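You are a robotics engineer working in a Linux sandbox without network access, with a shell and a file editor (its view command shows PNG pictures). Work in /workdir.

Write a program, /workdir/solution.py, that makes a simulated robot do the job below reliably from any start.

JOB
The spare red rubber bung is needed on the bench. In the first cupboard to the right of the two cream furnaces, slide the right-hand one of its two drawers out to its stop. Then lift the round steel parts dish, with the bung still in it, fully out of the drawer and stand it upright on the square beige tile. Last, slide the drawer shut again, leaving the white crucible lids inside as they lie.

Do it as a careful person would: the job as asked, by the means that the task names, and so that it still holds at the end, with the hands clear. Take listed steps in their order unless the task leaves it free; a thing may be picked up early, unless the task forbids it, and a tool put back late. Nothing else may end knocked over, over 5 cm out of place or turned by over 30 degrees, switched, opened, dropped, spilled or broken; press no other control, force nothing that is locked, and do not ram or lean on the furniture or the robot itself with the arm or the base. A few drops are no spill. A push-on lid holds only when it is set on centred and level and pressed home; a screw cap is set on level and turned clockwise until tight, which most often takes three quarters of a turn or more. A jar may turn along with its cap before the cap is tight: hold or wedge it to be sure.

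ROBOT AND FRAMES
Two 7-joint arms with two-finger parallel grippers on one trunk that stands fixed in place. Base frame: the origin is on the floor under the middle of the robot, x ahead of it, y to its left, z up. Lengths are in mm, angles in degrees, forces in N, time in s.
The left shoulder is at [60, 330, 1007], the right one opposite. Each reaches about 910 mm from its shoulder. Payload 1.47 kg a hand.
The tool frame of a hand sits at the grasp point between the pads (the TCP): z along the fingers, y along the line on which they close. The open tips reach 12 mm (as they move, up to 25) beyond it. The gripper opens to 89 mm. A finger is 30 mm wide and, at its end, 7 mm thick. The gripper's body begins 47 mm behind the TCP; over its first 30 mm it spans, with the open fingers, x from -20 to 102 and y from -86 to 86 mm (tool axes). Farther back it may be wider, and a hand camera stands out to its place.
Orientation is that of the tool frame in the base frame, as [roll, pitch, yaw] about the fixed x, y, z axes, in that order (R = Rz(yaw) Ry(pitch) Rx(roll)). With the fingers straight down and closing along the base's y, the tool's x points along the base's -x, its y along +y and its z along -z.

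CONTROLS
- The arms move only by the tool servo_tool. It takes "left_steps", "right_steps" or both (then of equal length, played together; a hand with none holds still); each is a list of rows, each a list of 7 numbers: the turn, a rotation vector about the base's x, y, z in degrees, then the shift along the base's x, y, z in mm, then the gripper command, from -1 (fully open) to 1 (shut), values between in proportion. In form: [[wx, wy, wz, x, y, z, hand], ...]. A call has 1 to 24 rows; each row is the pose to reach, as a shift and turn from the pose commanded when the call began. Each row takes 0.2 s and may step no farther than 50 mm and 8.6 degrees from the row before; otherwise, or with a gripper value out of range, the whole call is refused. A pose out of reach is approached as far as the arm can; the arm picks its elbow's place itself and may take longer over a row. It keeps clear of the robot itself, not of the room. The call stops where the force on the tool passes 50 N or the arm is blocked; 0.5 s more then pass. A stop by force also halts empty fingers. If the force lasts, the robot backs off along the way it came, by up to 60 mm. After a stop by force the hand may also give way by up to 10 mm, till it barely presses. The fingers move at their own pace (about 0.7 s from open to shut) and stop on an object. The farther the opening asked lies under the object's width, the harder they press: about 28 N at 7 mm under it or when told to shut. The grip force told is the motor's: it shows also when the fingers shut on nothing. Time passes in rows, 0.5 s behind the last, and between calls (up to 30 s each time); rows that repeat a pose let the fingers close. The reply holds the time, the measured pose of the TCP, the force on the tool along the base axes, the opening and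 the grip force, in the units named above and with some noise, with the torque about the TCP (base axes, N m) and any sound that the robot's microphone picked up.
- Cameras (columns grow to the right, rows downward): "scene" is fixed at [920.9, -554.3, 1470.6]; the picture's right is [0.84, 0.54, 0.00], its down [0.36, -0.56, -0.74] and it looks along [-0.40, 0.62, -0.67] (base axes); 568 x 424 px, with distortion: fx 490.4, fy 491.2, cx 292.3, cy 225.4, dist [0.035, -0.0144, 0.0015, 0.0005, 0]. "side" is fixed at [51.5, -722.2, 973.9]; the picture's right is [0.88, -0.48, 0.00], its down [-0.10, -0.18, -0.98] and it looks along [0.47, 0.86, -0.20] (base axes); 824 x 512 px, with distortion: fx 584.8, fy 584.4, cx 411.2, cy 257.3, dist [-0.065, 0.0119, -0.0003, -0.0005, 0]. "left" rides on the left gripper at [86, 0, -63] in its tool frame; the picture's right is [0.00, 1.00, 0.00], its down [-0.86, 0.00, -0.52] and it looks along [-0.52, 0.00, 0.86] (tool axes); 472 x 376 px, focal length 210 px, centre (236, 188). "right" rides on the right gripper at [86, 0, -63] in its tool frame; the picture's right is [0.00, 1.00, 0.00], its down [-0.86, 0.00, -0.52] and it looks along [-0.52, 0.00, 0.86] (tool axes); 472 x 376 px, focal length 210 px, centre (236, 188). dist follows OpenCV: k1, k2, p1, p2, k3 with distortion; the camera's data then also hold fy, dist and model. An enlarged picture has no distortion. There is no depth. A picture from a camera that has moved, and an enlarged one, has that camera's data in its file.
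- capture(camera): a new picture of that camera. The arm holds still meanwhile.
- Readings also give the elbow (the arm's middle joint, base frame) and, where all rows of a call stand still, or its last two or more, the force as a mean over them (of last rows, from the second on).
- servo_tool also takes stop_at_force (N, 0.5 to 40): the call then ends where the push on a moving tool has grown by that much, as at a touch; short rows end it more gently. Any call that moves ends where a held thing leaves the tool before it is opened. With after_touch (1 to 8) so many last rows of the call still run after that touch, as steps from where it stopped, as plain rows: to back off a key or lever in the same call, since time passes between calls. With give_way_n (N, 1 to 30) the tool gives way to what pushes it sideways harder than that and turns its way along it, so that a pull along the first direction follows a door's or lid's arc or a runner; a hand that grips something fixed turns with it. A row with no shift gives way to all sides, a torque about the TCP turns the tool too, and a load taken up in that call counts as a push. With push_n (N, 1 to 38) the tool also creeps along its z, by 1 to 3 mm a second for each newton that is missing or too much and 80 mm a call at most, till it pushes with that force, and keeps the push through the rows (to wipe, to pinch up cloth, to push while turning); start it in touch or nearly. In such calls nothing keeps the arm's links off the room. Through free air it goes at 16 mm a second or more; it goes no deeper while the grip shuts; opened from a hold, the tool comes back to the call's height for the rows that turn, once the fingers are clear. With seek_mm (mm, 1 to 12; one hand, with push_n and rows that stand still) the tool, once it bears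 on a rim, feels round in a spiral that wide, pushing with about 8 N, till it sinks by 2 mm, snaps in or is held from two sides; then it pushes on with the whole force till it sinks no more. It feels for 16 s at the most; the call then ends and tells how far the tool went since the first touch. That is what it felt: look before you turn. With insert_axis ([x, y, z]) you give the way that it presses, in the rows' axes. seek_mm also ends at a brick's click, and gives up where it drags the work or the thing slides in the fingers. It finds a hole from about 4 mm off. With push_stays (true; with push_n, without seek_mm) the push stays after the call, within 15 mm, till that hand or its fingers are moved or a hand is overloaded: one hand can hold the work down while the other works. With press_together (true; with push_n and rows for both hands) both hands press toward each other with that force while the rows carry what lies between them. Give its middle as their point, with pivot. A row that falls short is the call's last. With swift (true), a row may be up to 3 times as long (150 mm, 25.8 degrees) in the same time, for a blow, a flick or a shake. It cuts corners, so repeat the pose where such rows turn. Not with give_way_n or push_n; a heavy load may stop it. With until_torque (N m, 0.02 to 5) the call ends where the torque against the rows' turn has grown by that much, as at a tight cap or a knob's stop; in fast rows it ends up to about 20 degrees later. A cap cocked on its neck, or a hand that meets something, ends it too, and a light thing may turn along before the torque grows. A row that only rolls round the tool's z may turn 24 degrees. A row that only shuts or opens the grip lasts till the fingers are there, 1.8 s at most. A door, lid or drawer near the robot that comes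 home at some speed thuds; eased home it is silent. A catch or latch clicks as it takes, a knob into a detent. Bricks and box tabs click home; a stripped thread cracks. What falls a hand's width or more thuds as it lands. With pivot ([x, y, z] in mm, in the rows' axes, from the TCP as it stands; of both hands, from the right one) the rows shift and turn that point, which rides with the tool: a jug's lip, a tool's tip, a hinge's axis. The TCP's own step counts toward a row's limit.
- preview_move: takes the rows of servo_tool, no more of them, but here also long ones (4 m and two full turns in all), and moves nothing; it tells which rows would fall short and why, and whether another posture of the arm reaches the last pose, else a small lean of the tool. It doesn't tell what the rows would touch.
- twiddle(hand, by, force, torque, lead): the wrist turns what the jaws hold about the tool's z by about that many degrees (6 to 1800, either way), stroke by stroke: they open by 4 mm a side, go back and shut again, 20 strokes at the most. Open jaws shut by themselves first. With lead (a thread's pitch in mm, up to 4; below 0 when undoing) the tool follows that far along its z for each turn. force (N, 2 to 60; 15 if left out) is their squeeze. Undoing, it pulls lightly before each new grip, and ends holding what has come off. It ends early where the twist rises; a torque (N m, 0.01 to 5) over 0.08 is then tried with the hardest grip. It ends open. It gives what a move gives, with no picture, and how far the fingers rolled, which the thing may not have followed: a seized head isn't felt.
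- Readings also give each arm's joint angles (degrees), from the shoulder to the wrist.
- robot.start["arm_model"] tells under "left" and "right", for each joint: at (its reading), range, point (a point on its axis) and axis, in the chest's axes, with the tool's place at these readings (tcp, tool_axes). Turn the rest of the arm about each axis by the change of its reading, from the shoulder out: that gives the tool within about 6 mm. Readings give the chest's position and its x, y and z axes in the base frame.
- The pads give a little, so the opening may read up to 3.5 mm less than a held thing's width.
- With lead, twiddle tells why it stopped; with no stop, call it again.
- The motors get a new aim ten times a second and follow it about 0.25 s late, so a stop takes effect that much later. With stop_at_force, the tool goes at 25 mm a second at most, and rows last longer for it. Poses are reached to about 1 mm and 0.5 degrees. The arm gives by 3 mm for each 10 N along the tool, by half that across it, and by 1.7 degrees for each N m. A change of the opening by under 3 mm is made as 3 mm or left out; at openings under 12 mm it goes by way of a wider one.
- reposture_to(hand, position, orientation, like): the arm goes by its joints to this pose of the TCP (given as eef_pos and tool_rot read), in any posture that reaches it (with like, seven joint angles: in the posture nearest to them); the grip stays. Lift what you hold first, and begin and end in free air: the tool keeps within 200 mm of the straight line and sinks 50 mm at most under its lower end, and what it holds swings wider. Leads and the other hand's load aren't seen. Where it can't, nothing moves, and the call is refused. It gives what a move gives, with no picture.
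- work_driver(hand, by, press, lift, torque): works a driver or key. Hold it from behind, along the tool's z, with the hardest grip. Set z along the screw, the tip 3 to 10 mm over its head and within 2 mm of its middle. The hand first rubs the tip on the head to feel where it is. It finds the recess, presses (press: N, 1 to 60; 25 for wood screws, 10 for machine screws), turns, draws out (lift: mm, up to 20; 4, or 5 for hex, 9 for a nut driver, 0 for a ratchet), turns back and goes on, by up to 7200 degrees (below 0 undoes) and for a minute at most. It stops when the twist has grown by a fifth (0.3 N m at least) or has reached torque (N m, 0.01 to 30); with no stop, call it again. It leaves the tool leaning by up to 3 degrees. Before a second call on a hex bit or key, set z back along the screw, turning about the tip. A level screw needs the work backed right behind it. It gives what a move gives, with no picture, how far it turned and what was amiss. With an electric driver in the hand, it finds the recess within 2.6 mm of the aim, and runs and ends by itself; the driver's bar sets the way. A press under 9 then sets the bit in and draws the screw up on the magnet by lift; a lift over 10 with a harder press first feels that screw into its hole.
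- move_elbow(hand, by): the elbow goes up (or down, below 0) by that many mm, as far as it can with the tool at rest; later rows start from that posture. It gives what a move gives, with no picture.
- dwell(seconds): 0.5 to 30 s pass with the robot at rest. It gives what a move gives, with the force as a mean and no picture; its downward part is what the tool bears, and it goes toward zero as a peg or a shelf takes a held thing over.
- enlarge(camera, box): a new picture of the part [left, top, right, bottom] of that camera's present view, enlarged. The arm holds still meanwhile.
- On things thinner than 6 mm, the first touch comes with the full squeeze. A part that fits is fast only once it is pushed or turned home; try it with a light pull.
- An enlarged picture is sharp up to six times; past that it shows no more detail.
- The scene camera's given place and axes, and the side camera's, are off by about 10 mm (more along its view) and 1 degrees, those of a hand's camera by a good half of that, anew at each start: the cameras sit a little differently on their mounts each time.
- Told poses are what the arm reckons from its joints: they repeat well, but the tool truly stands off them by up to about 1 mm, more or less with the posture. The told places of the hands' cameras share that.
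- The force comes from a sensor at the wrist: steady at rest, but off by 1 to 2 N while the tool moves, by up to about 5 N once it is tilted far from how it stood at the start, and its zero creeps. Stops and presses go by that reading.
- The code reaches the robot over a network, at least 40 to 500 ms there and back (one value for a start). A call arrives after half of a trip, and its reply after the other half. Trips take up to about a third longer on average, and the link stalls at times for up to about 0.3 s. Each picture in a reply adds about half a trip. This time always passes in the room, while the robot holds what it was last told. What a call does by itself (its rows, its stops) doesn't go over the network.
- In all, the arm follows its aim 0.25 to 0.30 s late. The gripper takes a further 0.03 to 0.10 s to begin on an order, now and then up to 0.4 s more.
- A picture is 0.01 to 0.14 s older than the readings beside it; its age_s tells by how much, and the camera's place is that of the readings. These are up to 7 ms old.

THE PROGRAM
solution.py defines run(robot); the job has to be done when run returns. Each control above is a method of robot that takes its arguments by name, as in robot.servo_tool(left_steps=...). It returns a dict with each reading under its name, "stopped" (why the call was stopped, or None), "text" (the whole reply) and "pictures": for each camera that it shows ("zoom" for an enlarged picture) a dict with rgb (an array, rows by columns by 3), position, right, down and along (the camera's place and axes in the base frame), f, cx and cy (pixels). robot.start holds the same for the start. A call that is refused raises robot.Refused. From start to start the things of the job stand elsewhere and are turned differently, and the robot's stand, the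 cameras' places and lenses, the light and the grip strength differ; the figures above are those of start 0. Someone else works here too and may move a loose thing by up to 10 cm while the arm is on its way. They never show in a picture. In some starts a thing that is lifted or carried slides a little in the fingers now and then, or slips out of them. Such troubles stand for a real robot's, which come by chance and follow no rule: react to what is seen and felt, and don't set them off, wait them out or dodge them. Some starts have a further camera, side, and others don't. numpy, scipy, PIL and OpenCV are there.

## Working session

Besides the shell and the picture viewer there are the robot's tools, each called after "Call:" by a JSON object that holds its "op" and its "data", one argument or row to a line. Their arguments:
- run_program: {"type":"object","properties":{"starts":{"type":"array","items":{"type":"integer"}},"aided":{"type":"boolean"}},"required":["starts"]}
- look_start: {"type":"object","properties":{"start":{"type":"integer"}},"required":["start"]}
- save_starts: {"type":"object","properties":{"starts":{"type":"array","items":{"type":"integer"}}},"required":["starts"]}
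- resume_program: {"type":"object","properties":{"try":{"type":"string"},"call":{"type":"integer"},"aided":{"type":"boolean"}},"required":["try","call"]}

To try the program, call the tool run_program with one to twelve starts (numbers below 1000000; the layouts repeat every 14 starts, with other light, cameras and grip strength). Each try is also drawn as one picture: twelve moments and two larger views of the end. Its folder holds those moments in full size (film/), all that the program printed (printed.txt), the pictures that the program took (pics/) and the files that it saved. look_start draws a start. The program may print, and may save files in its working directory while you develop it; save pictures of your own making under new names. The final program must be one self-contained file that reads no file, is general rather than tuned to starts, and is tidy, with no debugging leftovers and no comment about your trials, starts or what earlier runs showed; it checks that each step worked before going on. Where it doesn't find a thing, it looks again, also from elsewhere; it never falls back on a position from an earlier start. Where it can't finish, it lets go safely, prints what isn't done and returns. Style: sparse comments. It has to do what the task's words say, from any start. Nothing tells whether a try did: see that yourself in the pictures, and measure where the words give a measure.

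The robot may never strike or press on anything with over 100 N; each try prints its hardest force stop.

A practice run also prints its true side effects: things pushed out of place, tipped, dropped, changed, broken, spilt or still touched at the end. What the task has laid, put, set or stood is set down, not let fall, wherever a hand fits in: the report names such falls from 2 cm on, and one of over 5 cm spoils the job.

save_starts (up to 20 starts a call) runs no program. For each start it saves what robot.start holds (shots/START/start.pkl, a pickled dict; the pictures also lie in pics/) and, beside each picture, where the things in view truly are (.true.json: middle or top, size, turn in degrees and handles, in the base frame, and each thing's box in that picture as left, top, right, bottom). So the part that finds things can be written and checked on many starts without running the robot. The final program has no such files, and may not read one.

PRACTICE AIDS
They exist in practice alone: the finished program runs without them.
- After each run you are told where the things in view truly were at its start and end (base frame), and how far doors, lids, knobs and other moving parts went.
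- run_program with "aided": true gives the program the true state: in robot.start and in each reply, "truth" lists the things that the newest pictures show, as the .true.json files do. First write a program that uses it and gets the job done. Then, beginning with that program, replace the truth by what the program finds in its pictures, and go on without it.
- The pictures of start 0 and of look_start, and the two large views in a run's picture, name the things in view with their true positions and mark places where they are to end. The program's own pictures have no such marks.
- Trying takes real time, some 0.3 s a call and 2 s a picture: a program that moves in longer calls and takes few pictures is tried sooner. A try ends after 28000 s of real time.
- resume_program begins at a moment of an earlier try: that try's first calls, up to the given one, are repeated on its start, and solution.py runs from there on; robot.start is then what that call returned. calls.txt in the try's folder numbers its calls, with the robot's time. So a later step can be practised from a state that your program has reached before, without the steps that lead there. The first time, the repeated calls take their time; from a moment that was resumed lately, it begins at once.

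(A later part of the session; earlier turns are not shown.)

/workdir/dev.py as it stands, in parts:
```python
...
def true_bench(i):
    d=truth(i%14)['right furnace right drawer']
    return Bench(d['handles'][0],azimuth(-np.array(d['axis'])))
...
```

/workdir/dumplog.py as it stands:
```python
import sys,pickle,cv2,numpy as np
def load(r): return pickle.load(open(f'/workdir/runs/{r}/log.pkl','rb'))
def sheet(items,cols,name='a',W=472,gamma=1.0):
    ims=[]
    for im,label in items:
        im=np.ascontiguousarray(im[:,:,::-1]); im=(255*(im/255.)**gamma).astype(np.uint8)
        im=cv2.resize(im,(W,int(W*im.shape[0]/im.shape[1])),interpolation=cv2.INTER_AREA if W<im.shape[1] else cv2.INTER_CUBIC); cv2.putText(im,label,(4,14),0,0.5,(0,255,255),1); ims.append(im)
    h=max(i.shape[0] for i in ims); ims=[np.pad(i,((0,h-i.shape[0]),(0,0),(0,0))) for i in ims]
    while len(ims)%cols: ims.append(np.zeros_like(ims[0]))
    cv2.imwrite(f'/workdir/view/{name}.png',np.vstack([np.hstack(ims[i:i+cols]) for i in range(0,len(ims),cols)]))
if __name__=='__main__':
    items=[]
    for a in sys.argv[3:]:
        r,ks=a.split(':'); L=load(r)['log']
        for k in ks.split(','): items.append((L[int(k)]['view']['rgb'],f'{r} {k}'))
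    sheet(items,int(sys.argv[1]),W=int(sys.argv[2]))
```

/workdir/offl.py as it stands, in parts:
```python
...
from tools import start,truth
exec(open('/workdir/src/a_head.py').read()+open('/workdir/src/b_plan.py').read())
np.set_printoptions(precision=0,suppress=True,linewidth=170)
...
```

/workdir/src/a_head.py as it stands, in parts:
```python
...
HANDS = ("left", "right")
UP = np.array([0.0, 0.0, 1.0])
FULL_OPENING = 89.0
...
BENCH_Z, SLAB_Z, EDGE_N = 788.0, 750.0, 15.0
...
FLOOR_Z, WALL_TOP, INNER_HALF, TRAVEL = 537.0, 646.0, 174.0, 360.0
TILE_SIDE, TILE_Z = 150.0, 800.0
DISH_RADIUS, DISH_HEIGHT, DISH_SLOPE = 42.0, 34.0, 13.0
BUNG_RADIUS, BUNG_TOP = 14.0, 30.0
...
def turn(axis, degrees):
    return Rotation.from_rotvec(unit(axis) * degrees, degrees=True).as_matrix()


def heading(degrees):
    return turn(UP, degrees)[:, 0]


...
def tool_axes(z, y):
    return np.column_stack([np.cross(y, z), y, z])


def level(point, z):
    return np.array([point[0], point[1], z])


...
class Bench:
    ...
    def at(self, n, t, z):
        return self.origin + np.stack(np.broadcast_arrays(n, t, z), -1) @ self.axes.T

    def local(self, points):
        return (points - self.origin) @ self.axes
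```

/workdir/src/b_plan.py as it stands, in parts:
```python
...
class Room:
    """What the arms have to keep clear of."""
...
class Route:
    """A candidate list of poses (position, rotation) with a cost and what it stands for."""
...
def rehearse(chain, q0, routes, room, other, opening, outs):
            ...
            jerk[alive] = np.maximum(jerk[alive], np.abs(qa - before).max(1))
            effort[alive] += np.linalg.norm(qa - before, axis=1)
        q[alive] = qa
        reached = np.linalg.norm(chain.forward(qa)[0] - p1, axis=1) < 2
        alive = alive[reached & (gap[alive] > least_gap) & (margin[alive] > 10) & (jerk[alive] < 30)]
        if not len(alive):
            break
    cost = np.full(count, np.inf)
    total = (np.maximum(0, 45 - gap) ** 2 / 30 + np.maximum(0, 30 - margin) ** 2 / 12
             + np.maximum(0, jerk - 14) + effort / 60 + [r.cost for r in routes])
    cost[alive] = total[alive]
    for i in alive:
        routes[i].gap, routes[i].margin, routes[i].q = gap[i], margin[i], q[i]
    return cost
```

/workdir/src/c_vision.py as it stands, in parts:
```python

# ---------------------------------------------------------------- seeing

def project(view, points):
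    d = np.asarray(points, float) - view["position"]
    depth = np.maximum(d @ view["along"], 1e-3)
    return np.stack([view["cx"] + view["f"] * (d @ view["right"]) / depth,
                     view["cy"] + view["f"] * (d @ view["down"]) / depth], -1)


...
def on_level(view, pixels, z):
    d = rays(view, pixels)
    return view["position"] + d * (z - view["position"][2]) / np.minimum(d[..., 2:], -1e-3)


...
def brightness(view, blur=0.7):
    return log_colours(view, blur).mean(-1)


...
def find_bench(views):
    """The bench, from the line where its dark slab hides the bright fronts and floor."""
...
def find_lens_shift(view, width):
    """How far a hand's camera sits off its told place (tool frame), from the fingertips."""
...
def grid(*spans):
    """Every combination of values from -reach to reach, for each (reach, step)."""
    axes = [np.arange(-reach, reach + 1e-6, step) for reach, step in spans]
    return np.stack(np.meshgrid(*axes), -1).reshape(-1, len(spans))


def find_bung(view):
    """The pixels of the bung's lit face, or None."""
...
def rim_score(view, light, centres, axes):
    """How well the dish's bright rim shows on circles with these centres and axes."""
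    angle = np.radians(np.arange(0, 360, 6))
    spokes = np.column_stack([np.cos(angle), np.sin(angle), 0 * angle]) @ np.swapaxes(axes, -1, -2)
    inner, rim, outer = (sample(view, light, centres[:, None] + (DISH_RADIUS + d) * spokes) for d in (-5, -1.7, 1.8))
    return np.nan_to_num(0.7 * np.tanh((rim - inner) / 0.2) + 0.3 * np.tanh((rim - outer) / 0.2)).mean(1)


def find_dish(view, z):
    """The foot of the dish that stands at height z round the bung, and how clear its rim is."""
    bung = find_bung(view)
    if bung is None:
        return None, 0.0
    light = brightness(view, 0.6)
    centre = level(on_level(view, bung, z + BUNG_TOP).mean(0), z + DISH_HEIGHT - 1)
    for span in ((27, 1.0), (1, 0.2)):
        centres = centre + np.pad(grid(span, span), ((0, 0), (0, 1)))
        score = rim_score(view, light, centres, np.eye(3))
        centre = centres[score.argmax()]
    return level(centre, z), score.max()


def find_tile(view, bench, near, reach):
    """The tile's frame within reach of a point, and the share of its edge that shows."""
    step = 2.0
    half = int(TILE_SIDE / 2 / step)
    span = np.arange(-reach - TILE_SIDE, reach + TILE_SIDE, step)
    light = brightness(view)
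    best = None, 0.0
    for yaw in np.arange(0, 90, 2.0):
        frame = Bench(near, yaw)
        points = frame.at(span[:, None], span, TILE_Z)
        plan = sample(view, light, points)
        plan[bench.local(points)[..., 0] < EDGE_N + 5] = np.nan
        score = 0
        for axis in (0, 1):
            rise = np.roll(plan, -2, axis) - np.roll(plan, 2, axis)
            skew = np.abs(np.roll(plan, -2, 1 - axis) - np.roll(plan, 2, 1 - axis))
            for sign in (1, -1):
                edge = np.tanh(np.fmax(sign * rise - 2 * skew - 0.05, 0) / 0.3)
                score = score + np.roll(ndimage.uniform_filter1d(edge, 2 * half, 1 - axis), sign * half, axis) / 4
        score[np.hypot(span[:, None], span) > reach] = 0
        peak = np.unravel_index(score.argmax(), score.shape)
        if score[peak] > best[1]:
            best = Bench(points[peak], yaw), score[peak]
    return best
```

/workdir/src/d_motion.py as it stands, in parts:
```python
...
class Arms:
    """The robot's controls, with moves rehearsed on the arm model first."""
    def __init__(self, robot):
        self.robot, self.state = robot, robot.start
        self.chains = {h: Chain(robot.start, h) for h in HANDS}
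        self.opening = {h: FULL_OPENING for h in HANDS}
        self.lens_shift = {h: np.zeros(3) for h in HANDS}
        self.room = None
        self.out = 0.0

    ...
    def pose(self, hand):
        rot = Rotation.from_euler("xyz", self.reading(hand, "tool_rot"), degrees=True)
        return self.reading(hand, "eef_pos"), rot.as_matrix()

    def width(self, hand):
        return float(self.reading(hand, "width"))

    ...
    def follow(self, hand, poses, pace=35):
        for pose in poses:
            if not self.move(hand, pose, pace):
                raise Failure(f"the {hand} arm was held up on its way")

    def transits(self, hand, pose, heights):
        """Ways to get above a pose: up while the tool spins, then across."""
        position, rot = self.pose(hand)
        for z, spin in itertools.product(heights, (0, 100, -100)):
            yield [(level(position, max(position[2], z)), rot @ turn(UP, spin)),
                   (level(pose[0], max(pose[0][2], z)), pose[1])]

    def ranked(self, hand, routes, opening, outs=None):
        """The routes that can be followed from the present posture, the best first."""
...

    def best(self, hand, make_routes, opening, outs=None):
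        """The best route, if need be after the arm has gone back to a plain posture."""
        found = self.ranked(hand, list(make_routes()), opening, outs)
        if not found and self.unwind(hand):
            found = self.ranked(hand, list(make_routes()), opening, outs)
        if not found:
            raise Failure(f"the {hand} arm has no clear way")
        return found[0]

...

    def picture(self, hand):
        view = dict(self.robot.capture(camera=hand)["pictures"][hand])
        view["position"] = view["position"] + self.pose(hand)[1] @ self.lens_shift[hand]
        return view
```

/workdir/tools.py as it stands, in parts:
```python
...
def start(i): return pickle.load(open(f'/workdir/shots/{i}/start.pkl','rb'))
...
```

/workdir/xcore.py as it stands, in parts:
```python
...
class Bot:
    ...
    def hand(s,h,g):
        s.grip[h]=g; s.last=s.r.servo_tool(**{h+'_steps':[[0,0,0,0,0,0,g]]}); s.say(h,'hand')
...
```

View /workdir/view/a.png

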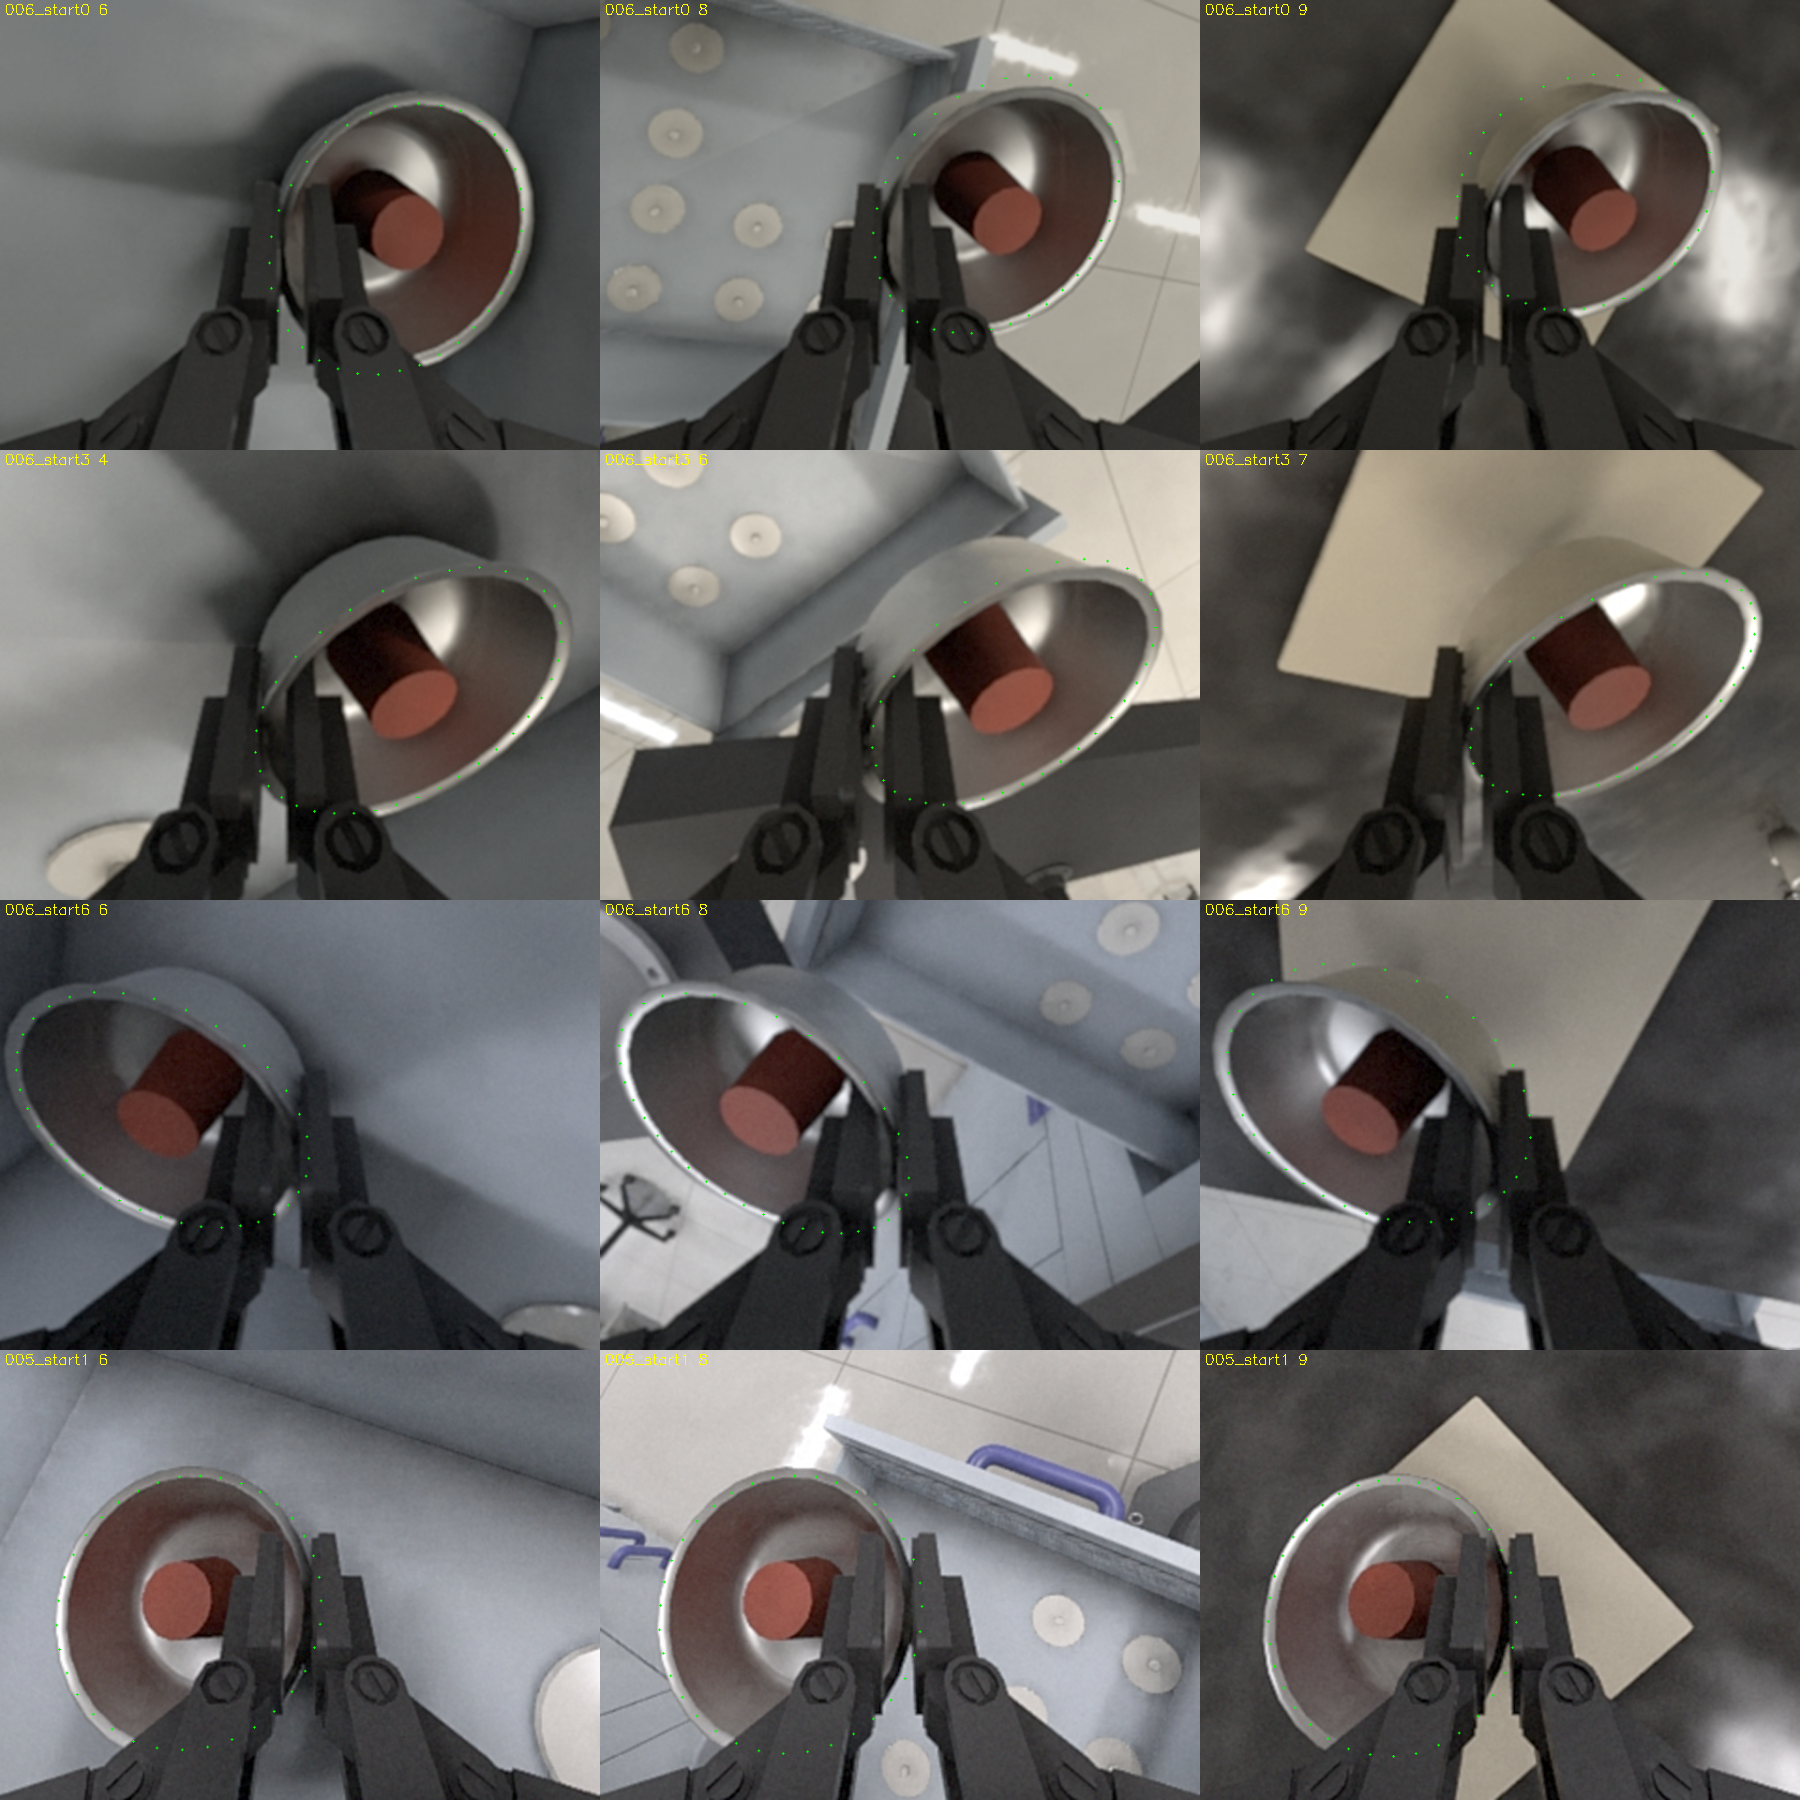

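```bash
cd /workdir && cp -r src src_old && python3 - <<'E'
s=open('src/c_vision.py').read()
a=s.index('def find_dish(view, z):'); b=s.index('def find_tile(')
s=s[:a]+'''def fit_rim(view, near, reach):
    """The foot of the upright dish within reach of a point, and how clearly its rim shows."""
    light = brightness(view, 0.6)
    centre = near + (DISH_HEIGHT - 1) * UP
    for span in ((reach, 1.0), (1, 0.2)):
        centres = centre + np.pad(grid(span, span), ((0, 0), (0, 1)))
        score = rim_score(view, light, centres, np.eye(3))
        centre = centres[score.argmax()]
    return level(centre, near[2]), score.max()


def find_dish(view):
    """The foot of the dish that stands upright round the bung, or None."""
    bung = find_bung(view)
    if bung is None:
        return None
    fits = [fit_rim(view, level(on_level(view, bung, z + BUNG_TOP).mean(0), z), 25)
            for z in (FLOOR_Z, BENCH_Z, TILE_Z) if z < view["position"][2] - 80]
    foot, score = max(fits, key=lambda fit: fit[1])
    return foot if score > CLEAR_RIM else None


'''+s[b:]
s=s.replace("# ---------------------------------------------------------------- seeing\n","# ---------------------------------------------------------------- seeing\n\nCLEAR_RIM, CLEAR_TILE, CLEAR_FINGERS = 0.45, 0.42, 0.5\n\n")
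s+='''

def find_furnace(view, bench):
    return None
'''
open('src/c_vision.py','w').write(s)

s=open('src/b_plan.py').read()
s=s.replace("""    total = (np.maximum(0, 45 - gap) ** 2 / 30 + np.maximum(0, 30 - margin) ** 2 / 12
             + np.maximum(0, jerk - 14) + effort / 60 + [r.cost for r in routes])""","""    twisted = np.maximum(0, np.abs(q[:, [2, 4]]) - [60, 70]).sum(1)
    total = (np.maximum(0, 45 - gap) ** 2 / 30 + np.maximum(0, 30 - margin) ** 2 / 12 + twisted / 2
             + np.maximum(0, jerk - 14) + effort / 60 + [r.cost for r in routes])""")
open('src/b_plan.py','w').write(s)

s=open('src/d_motion.py').read()
a=s.index('    def best(self')
s=s[:a]+'''    def picture(self, hand):
        """A picture from a hand's camera, whose place is corrected once the fingertips show well."""
        self.state = {**self.state, **self.robot.capture(camera=hand)}
        view = dict(self.state["pictures"][hand])
        shift, clearness = self.lens[hand]
        if clearness < CLEAR_FINGERS + 0.1 and self.opening[hand] > 15:
            found = find_lens_shift(view, self.width(hand))
            if found[1] > max(clearness, CLEAR_FINGERS):
                self.lens[hand] = shift, clearness = found
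        view["position"] = view["position"] + self.pose(hand)[1] @ shift
        return view

    def view_from(self, hand, stands):
        """A picture from the best of these (cost, pose), or None if none can be reached."""
        routes = [Route(way, cost) for cost, pose in stands for way in self.transits(hand, pose, (800,))]
        for route in self.ranked(hand, routes, FULL_OPENING)[:1]:
            self.follow(hand, route.poses[:1])
            self.opening[hand] = FULL_OPENING
            self.follow(hand, route.poses[1:])
            return self.picture(hand)
        return None
'''
s=s.replace("self.lens_shift = {h: np.zeros(3) for h in HANDS}","self.lens = {h: (np.zeros(3), 0.0) for h in HANDS}")
open('src/d_motion.py','w').write(s)
E
cat > src/z_log.py <<'E'


# ======== development logging
import pickle as _pickle, inspect as _inspect
np.set_printoptions(precision=1, suppress=True, linewidth=200)
_LOG = []
import builtins as _b
_DBG = open('debug.txt', 'w')
def _dbg(*a):
    _b.print(*a, file=_DBG, flush=True)
def print(*a):
    _b.print(*a); _dbg(*a)
_send, _picture, _ranked = Arms.send, Arms.picture, Arms.ranked
def _send2(self, hand, motions, **o):
    ok = _send(self, hand, motions, **o); s = self.state
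    extra = s['text'].split('chest axes')[1].split('\n', 1)[1:] if 'chest axes' in s['text'] else ''
    _dbg(' ', s['t'], hand[0], len(motions), {k[:4]: round(v) for k, v in o.items()} or '', s[hand + '_eef_pos'], 'F', s[hand + '_wrist_force'], 'w', s[hand + '_width'], s[hand + '_grasp_force'],
          'q', np.round(s[hand + '_joint angles']).astype(int), (s['stopped'] or '').split('): ')[-1][:30], [k + ':' + str(v) for k, v in s.items() if 'sound' in k or 'heard' in k] or '', [e for e in ''.join(extra).split('\n') if e and not e.startswith('stopped')] or '')
    return ok
def _picture2(self, hand):
    v = _picture(self, hand); r = self.state
    _LOG.append(dict(view=dict(r['pictures'][hand]), v=v, hand=hand, pose=self.pose(hand), width=self.width(hand), truth=r.get('truth'), t=r.get('t'), out=self.out,
                     who=[f.function for f in _inspect.stack(0)[1:4]], lens=self.lens[hand],
                     bench=None if self.room is None else (self.room.bench.origin, self.room.bench.facing)))
    _dbg('  PIC', len(_LOG) - 1, _LOG[-1]['who'], 'lens', self.lens[hand][0], '%.2f' % self.lens[hand][1], [(x['name'][-4:], x['centre'], x['tilt']) for x in (r.get('truth') or []) if x['name'][-4:] in ('dish', 'bung', 'tile')] or '')
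    return v
def _ranked2(self, hand, routes, opening, outs=None):
    f = _ranked(self, hand, routes, opening, outs)
    _dbg('  PLAN', hand, _inspect.stack(0)[1].function, len(routes), '->', len(f), ('gap %.0f margin %.0f q %s %s' % (f[0].gap, f[0].margin, np.round(f[0].q), getattr(f[0], 'lean', ''))) if f else '')
    return f
Arms.send, Arms.picture, Arms.ranked = _send2, _picture2, _ranked2
def _show(x):
    if isinstance(x, Bench): return 'Bench(%s %.1f)' % (x.origin[:2], x.facing)
    if isinstance(x, (tuple, list)): return '(' + ', '.join(_show(y) for y in x) + ')'
    if isinstance(x, (float, np.floating)): return '%.2f' % x
    return str(x)
def _traced(f):
    def g(*a, **k):
        r = f(*a, **k); _dbg('    SEE', f.__name__, _show(r)); return r
    return g
for _n in ('find_bench', 'find_furnace', 'find_handles', 'find_tile', 'find_dish', 'fit_rim'):
    globals()[_n] = _traced(globals()[_n])
_run = run
def run(robot):
    try:
        _run(robot)
    finally:
        _pickle.dump(dict(log=_LOG, start=robot.start), open('log.pkl', 'wb'))
E
cat > /tmp/x_survey.py <<'E'


def gaze(bearing, tilt=0.0):
    side = heading(bearing + 90)
    return turn(side, -tilt) @ tool_axes(-UP, side)

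def run(robot):
    a = Arms(robot)
    bench = find_bench([robot.start["pictures"][h] for h in HANDS])
    t = bench.local(a.pose('left')[0])[1]
    a.room = Room(bench, t + 200)
    for swing, tilt in ((40, 35), (0, 25), (70, 35)):
        a.view_from('left', [(abs(n + 200) / 20 + abs(dt) / 25, (bench.at(n, t + dt, z), gaze(bench.facing + swing, tilt)))
             for n, dt, z in itertools.product((-120, -200, -280), (-200, -100, 0, 100), (1020, 1100))])
E
cat src/a_head.py src/b_plan.py src/c_vision.py src/d_motion.py /tmp/x_survey.py src/z_log.py > solution.py; python3 -c "import ast;ast.parse(open('solution.py').read())"
```

```text
(no output)
```

Call:
{"op": "run_program", "data": {
  "starts": [0,3,5,6,8,10,12,13],
  "aided": true
}}

```text
start 0: the program ran to its end; ended at 12 s after 7 calls; force stops 0; side effects: none; picture: runs/007_start0/film.png
truly, at the start (base frame, mm): right furnace right drawer middle [785.0, 169.0, 576.0], slid to 0.0 (shut 0.0, open 360.0); cooling tile middle [810.0, 414.0, 794.0], turned 13.0 degrees; right furnace latch middle [236.0, 545.0, 1066.0], turned to -0.0 degrees (shut 0.0, open 120.0); spare thermocouple middle [616.0, 622.0, 792.0], turned 35.0 degrees
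truly, at the end (base frame, mm): right furnace right drawer middle [785.0, 169.0, 576.0], slid to 0.0 (shut 0.0, open 360.0); cooling tile middle [810.0, 414.0, 794.0], turned 13.0 degrees
truly, parts that move: right furnace right drawer slides from 0 (shut) to 360 (open) mm: 0 at the start, 0 to 0 on the way, 0 at the end; right furnace latch turns from 0 (shut) to 120 (open) degrees: -0 at the start, -0 to -0 on the way, -0 at the end

start 3: the program ran to its end; ended at 17 s after 7 calls; force stops 0; side effects: none; picture: runs/007_start3/film.png
truly, at the start (base frame, mm): right furnace right drawer middle [609.0, 629.0, 576.0], slid to 0.0 (shut 0.0, open 360.0); cooling tile middle [614.0, 768.0, 794.0], turned -111.0 degrees
truly, at the end (base frame, mm): right furnace right drawer middle [609.0, 629.0, 576.0], slid to 0.0 (shut 0.0, open 360.0); cooling tile middle [614.0, 768.0, 794.0], turned -111.0 degrees
truly, parts that move: right furnace right drawer slides from 0 (shut) to 360 (open) mm: 0 at the start, 0 to 0 on the way, 0 at the end

start 5: the program ran to its end; ended at 8 s after 6 calls; force stops 0; side effects: none; picture: runs/007_start5/film.png
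truly, at the start (base frame, mm): right furnace right drawer middle [825.0, 64.0, 576.0], slid to 0.0 (shut 0.0, open 360.0); cooling tile middle [743.0, 56.0, 794.0], turned 162.0 degrees
truly, at the end (base frame, mm): right furnace right drawer middle [825.0, 64.0, 576.0], slid to 0.0 (shut 0.0, open 360.0); cooling tile middle [743.0, 56.0, 794.0], turned 162.0 degrees
truly, parts that move: right furnace right drawer slides from 0 (shut) to 360 (open) mm: 0 at the start, 0 to 0 on the way, 0 at the end

start 6: the program ran to its end; ended at 11 s after 7 calls; force stops 0; side effects: none; picture: runs/007_start6/film.png
truly, at the start (base frame, mm): right furnace right drawer middle [629.0, -608.0, 576.0], slid to 0.0 (shut 0.0, open 360.0); cooling tile middle [685.0, -544.0, 794.0], turned -63.0 degrees
truly, at the end (base frame, mm): right furnace right drawer middle [629.0, -608.0, 576.0], slid to 0.0 (shut 0.0, open 360.0); cooling tile middle [685.0, -544.0, 794.0], turned -63.0 degrees; right furnace latch middle [1004.0, -58.0, 1066.0], turned to -0.0 degrees (shut 0.0, open 120.0)
truly, parts that move: right furnace right drawer slides from 0 (shut) to 360 (open) mm: 0 at the start, 0 to 0 on the way, 0 at the end; right furnace latch turns from 0 (shut) to 120 (open) degrees: -0 at the start, -0 to -0 on the way, -0 at the end

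start 8: the program ran to its end; ended at 11 s after 7 calls; force stops 0; side effects: none; picture: runs/007_start8/film.png
truly, at the start (base frame, mm): right furnace right drawer middle [785.0, 169.0, 576.0], slid to 0.0 (shut 0.0, open 360.0); cooling tile middle [875.0, 286.0, 794.0], turned -101.0 degrees; right furnace latch middle [236.0, 545.0, 1066.0], turned to -0.0 degrees (shut 0.0, open 120.0)
truly, at the end (base frame, mm): right furnace right drawer middle [785.0, 169.0, 576.0], slid to 0.0 (shut 0.0, open 360.0); cooling tile middle [875.0, 286.0, 794.0], turned -101.0 degrees; right furnace latch middle [236.0, 545.0, 1066.0], turned to -0.0 degrees (shut 0.0, open 120.0)
truly, parts that move: right furnace right drawer slides from 0 (shut) to 360 (open) mm: 0 at the start, 0 to 0 on the way, 0 at the end; right furnace latch turns from 0 (shut) to 120 (open) degrees: -0 at the start, -0 to -0 on the way, -0 at the end

start 10: the program ran to its end; ended at 10 s after 6 calls; force stops 0; side effects: none; picture: runs/007_start10/film.png
truly, at the start (base frame, mm): right furnace right drawer middle [715.0, 240.0, 576.0], slid to 0.0 (shut 0.0, open 360.0); cooling tile middle [701.0, 450.0, 794.0], turned -170.0 degrees
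truly, at the end (base frame, mm): right furnace right drawer middle [715.0, 240.0, 576.0], slid to 0.0 (shut 0.0, open 360.0); cooling tile middle [701.0, 450.0, 794.0], turned -170.0 degrees; right furnace latch middle [165.0, 615.0, 1066.0], turned to -0.0 degrees (shut 0.0, open 120.0)
truly, parts that move: right furnace right drawer slides from 0 (shut) to 360 (open) mm: 0 at the start, 0 to 0 on the way, 0 at the end; right furnace latch turns from 0 (shut) to 120 (open) degrees: -0 at the start, -0 to -0 on the way, -0 at the end

start 12: the program ran to its end; ended at 9 s after 6 calls; force stops 0; side effects: none; picture: runs/007_start12/film.png
truly, at the start (base frame, mm): right furnace right drawer middle [775.0, 64.0, 576.0], slid to 0.0 (shut 0.0, open 360.0); cooling tile middle [739.0, 183.0, 794.0], turned -67.0 degrees; right furnace latch middle [652.0, 719.0, 1066.0], turned to -0.0 degrees (shut 0.0, open 120.0)
truly, at the end (base frame, mm): right furnace right drawer middle [775.0, 64.0, 576.0], slid to 0.0 (shut 0.0, open 360.0); cooling tile middle [739.0, 183.0, 794.0], turned -67.0 degrees
truly, parts that move: right furnace right drawer slides from 0 (shut) to 360 (open) mm: 0 at the start, 0 to 0 on the way, 0 at the end; right furnace latch turns from 0 (shut) to 120 (open) degrees: -0 at the start, -0 to -0 on the way, -0 at the end

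start 13: the program ran to its end; ended at 17 s after 8 calls; force stops 0; side effects: none; picture: runs/007_start13/film.png
truly, at the start (base frame, mm): right furnace right drawer middle [875.0, 64.0, 576.0], slid to 0.0 (shut 0.0, open 360.0); cooling tile middle [909.0, 185.0, 794.0], turned 36.0 degrees
truly, at the end (base frame, mm): right furnace right drawer middle [875.0, 64.0, 576.0], slid to 0.0 (shut 0.0, open 360.0); cooling tile middle [909.0, 185.0, 794.0], turned 36.0 degrees
truly, parts that move: right furnace right drawer slides from 0 (shut) to 360 (open) mm: 0 at the start, 0 to 0 on the way, 0 at the end
```

```bash
cd /workdir && grep -h PLAN runs/007_start*/debug.txt; python3 - <<'E'
from dev import *
items=[]
for i in [0,3,5,6,8,10,12,13]:
    L=load(f'007_start{i}')['log']
    for k in range(3): items.append((L[k]['view']['rgb'] if k<len(L) else np.zeros((376,472,3),np.uint8),f'{i} {k}'))
sheet(items,6,W=330,gamma=0.8)
E
```

```text
  PLAN left view_from 72 -> 24 gap 67 margin 34 q [ 54.  -2.   5. 112. -20.  99. -35.] 
  PLAN left view_from 72 -> 54 gap 68 margin 62 q [ 55. -22.   4. 119. -23.  89. -75.] 
  PLAN left view_from 72 -> 28 gap 45 margin 62 q [ 49.   4.   2. 103.  -9. 106. -15.] 
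  PLAN left view_from 72 -> 24 gap 50 margin 32 q [ 55. -13.  -3. 111. -25. 107. -45.] 
  PLAN left view_from 72 -> 39 gap 50 margin 57 q [ 64. -28.  -0. 124. -23.  93. -70.] 
  PLAN left view_from 72 -> 25 gap 65 margin 51 q [ 52. -22.   2. 130.  -6. 106. -11.] 
  PLAN left view_from 72 -> 34 gap 150 margin 25 q [ 58. -49. -17. 140. -48.  88. -91.] 
  PLAN left view_from 72 -> 46 gap 162 margin 39 q [  70.  -67.  -30.  140.  -47.   86. -130.] 
  PLAN left view_from 72 -> 38 gap 141 margin 41 q [ 54. -32. -15. 128. -40.  97. -68.] 
  PLAN left view_from 72 -> 36 gap 118 margin 34 q [ 26. -16.   3. 133. -39.  56. -92.] 
  PLAN left view_from 72 -> 36 gap 118 margin 27 q [  36.  -23.  -16.  138.  -21.   42. -148.] 
  PLAN left view_from 72 -> 28 gap 90 margin 35 q [ 20.  -3.  12. 116. -35.  77. -68.] 
  PLAN left view_from 72 -> 19 gap 135 margin 36 q [ 19. -50.   4. 140. -31.  99. -76.] 
  PLAN left view_from 72 -> 69 gap 117 margin 36 q [  34.  -69.  -10.  145.  -34.   95. -110.] 
  PLAN left view_from 72 -> 40 gap 117 margin 36 q [  9. -35.   6. 130. -25. 107. -54.] 
  PLAN left view_from 72 -> 40 gap 187 margin 30 q [ 50. -33. -11. 132. -42.  78. -91.] 
  PLAN left view_from 72 -> 46 gap 187 margin 41 q [  60.  -46.  -27.  136.  -37.   69. -134.] 
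  PLAN left view_from 72 -> 38 gap 148 margin 41 q [ 45. -18.  -7. 118. -35.  92. -69.] 
  PLAN left view_from 72 -> 42 gap 235 margin 36 q [  45.   20.    5.   81.  -30.   56. -126.] 
  PLAN left view_from 72 -> 10 gap 131 margin 20 q [  45.   27.   20.   83.  -20.   49. -155.] 
  PLAN left view_from 72 -> 27 gap 106 margin 34 q [ 55.  34.  -3.  69. -34.  71. -95.] 
  PLAN left view_from 72 -> 44 gap 51 margin 45 q [ 70.  -8.  -9. 118. -21.  99. -33.] 
  PLAN left view_from 72 -> 69 gap 108 margin 59 q [ 75. -27. -10. 122. -28.  94. -69.] 
  PLAN left view_from 72 -> 56 gap 106 margin 59 q [ 65.  -1. -14. 109.  -9. 105. -15.] 
```

View /workdir/view/a.png

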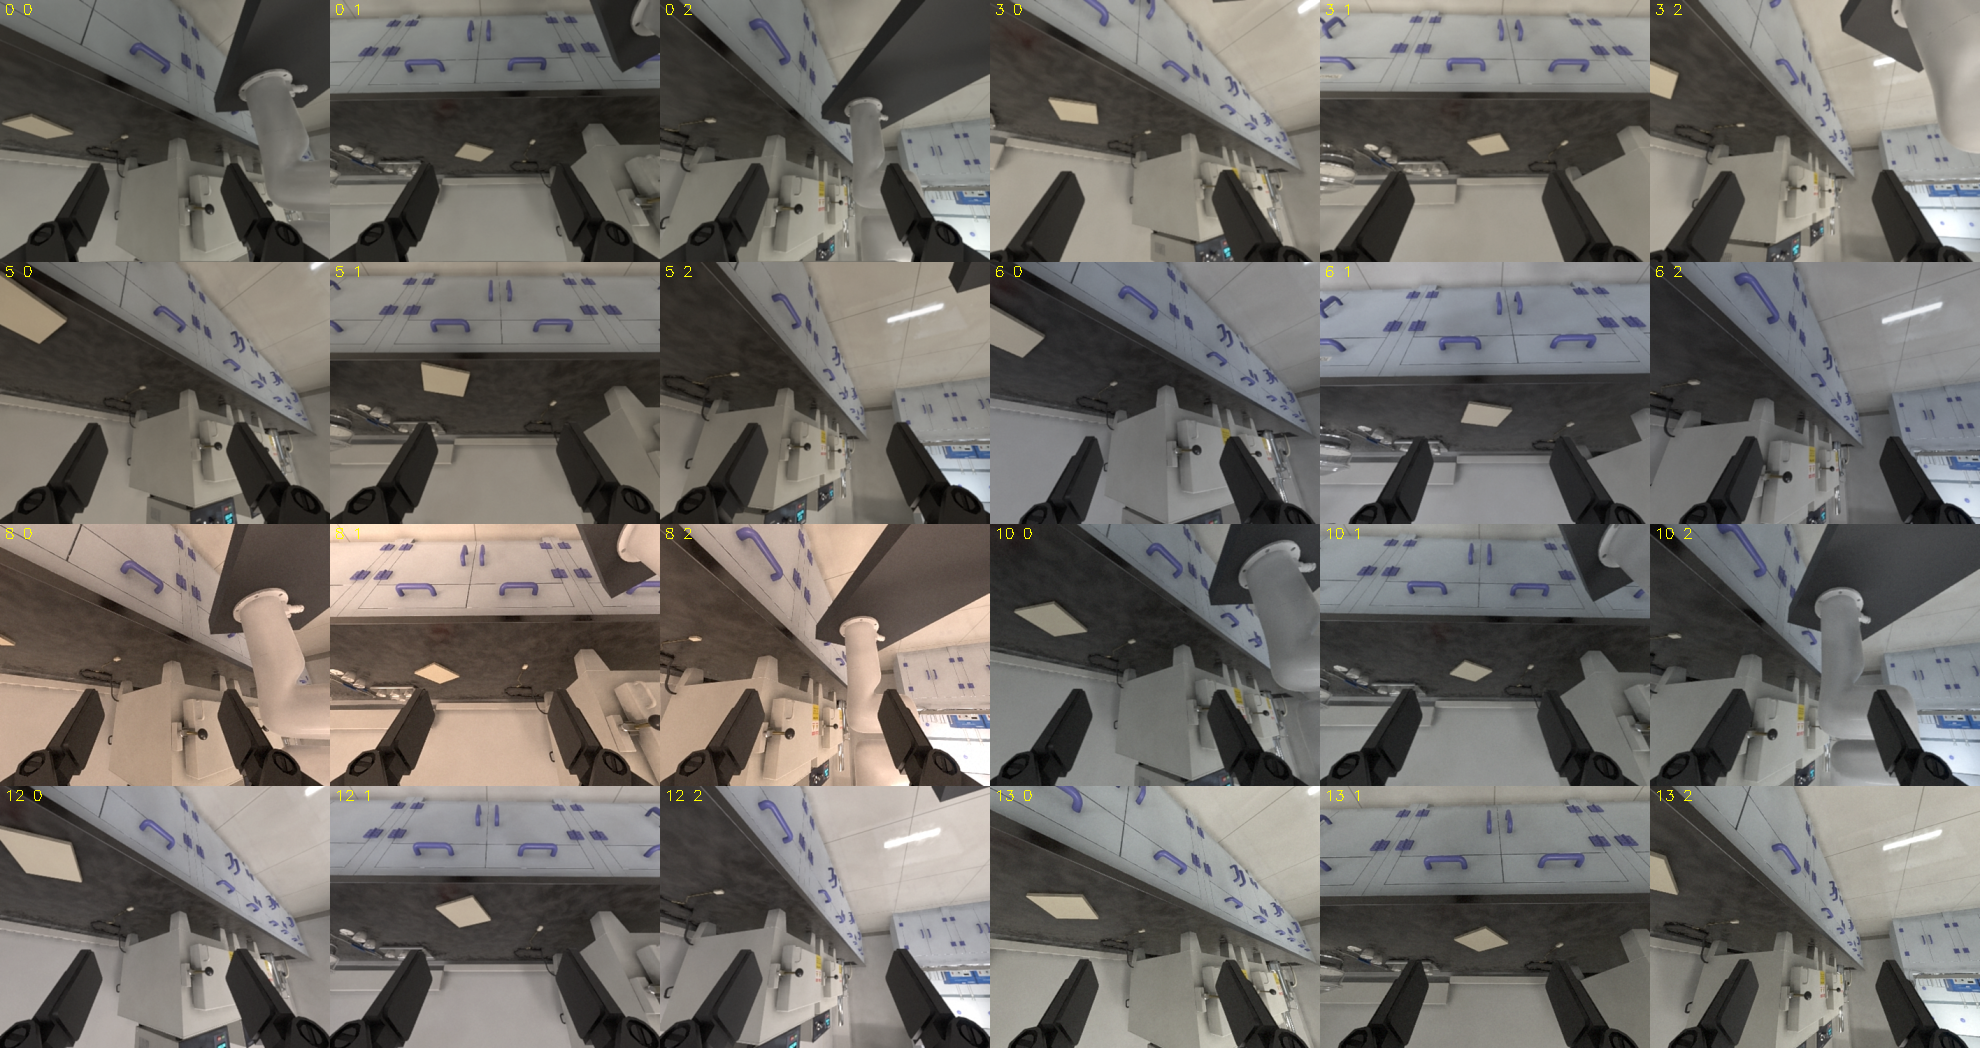

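```bash
cd /workdir && python3 - <<'E'
from dev import *
items=[]
for i in [0,3,5,6,8,10,12,13]:
    L=load(f'007_start{i}')['log']; tb=true_bench(i)
    for k in range(3):
        v=L[k]['v']; n=np.arange(800,-50,-4.); t=np.arange(1600,-300,-4.)
        uv=project(v,tb.at(n[:,None],t,BENCH_Z)).astype(np.float32); im=cv2.remap(v['rgb'],uv[...,0],uv[...,1],cv2.INTER_LINEAR)
        for tt in (0,600,1000): im[::4,int((1600-tt)/4)]=(0,255,0)
        for nn in (100,300,500): im[int((800-nn)/4),::4]=(0,255,0)
        items.append((im,f'{i} {k} cam {tb.local(v["position"]).astype(int)}'))
sheet(items,3,W=475,gamma=0.8)
E
```

```text
(no output)
```

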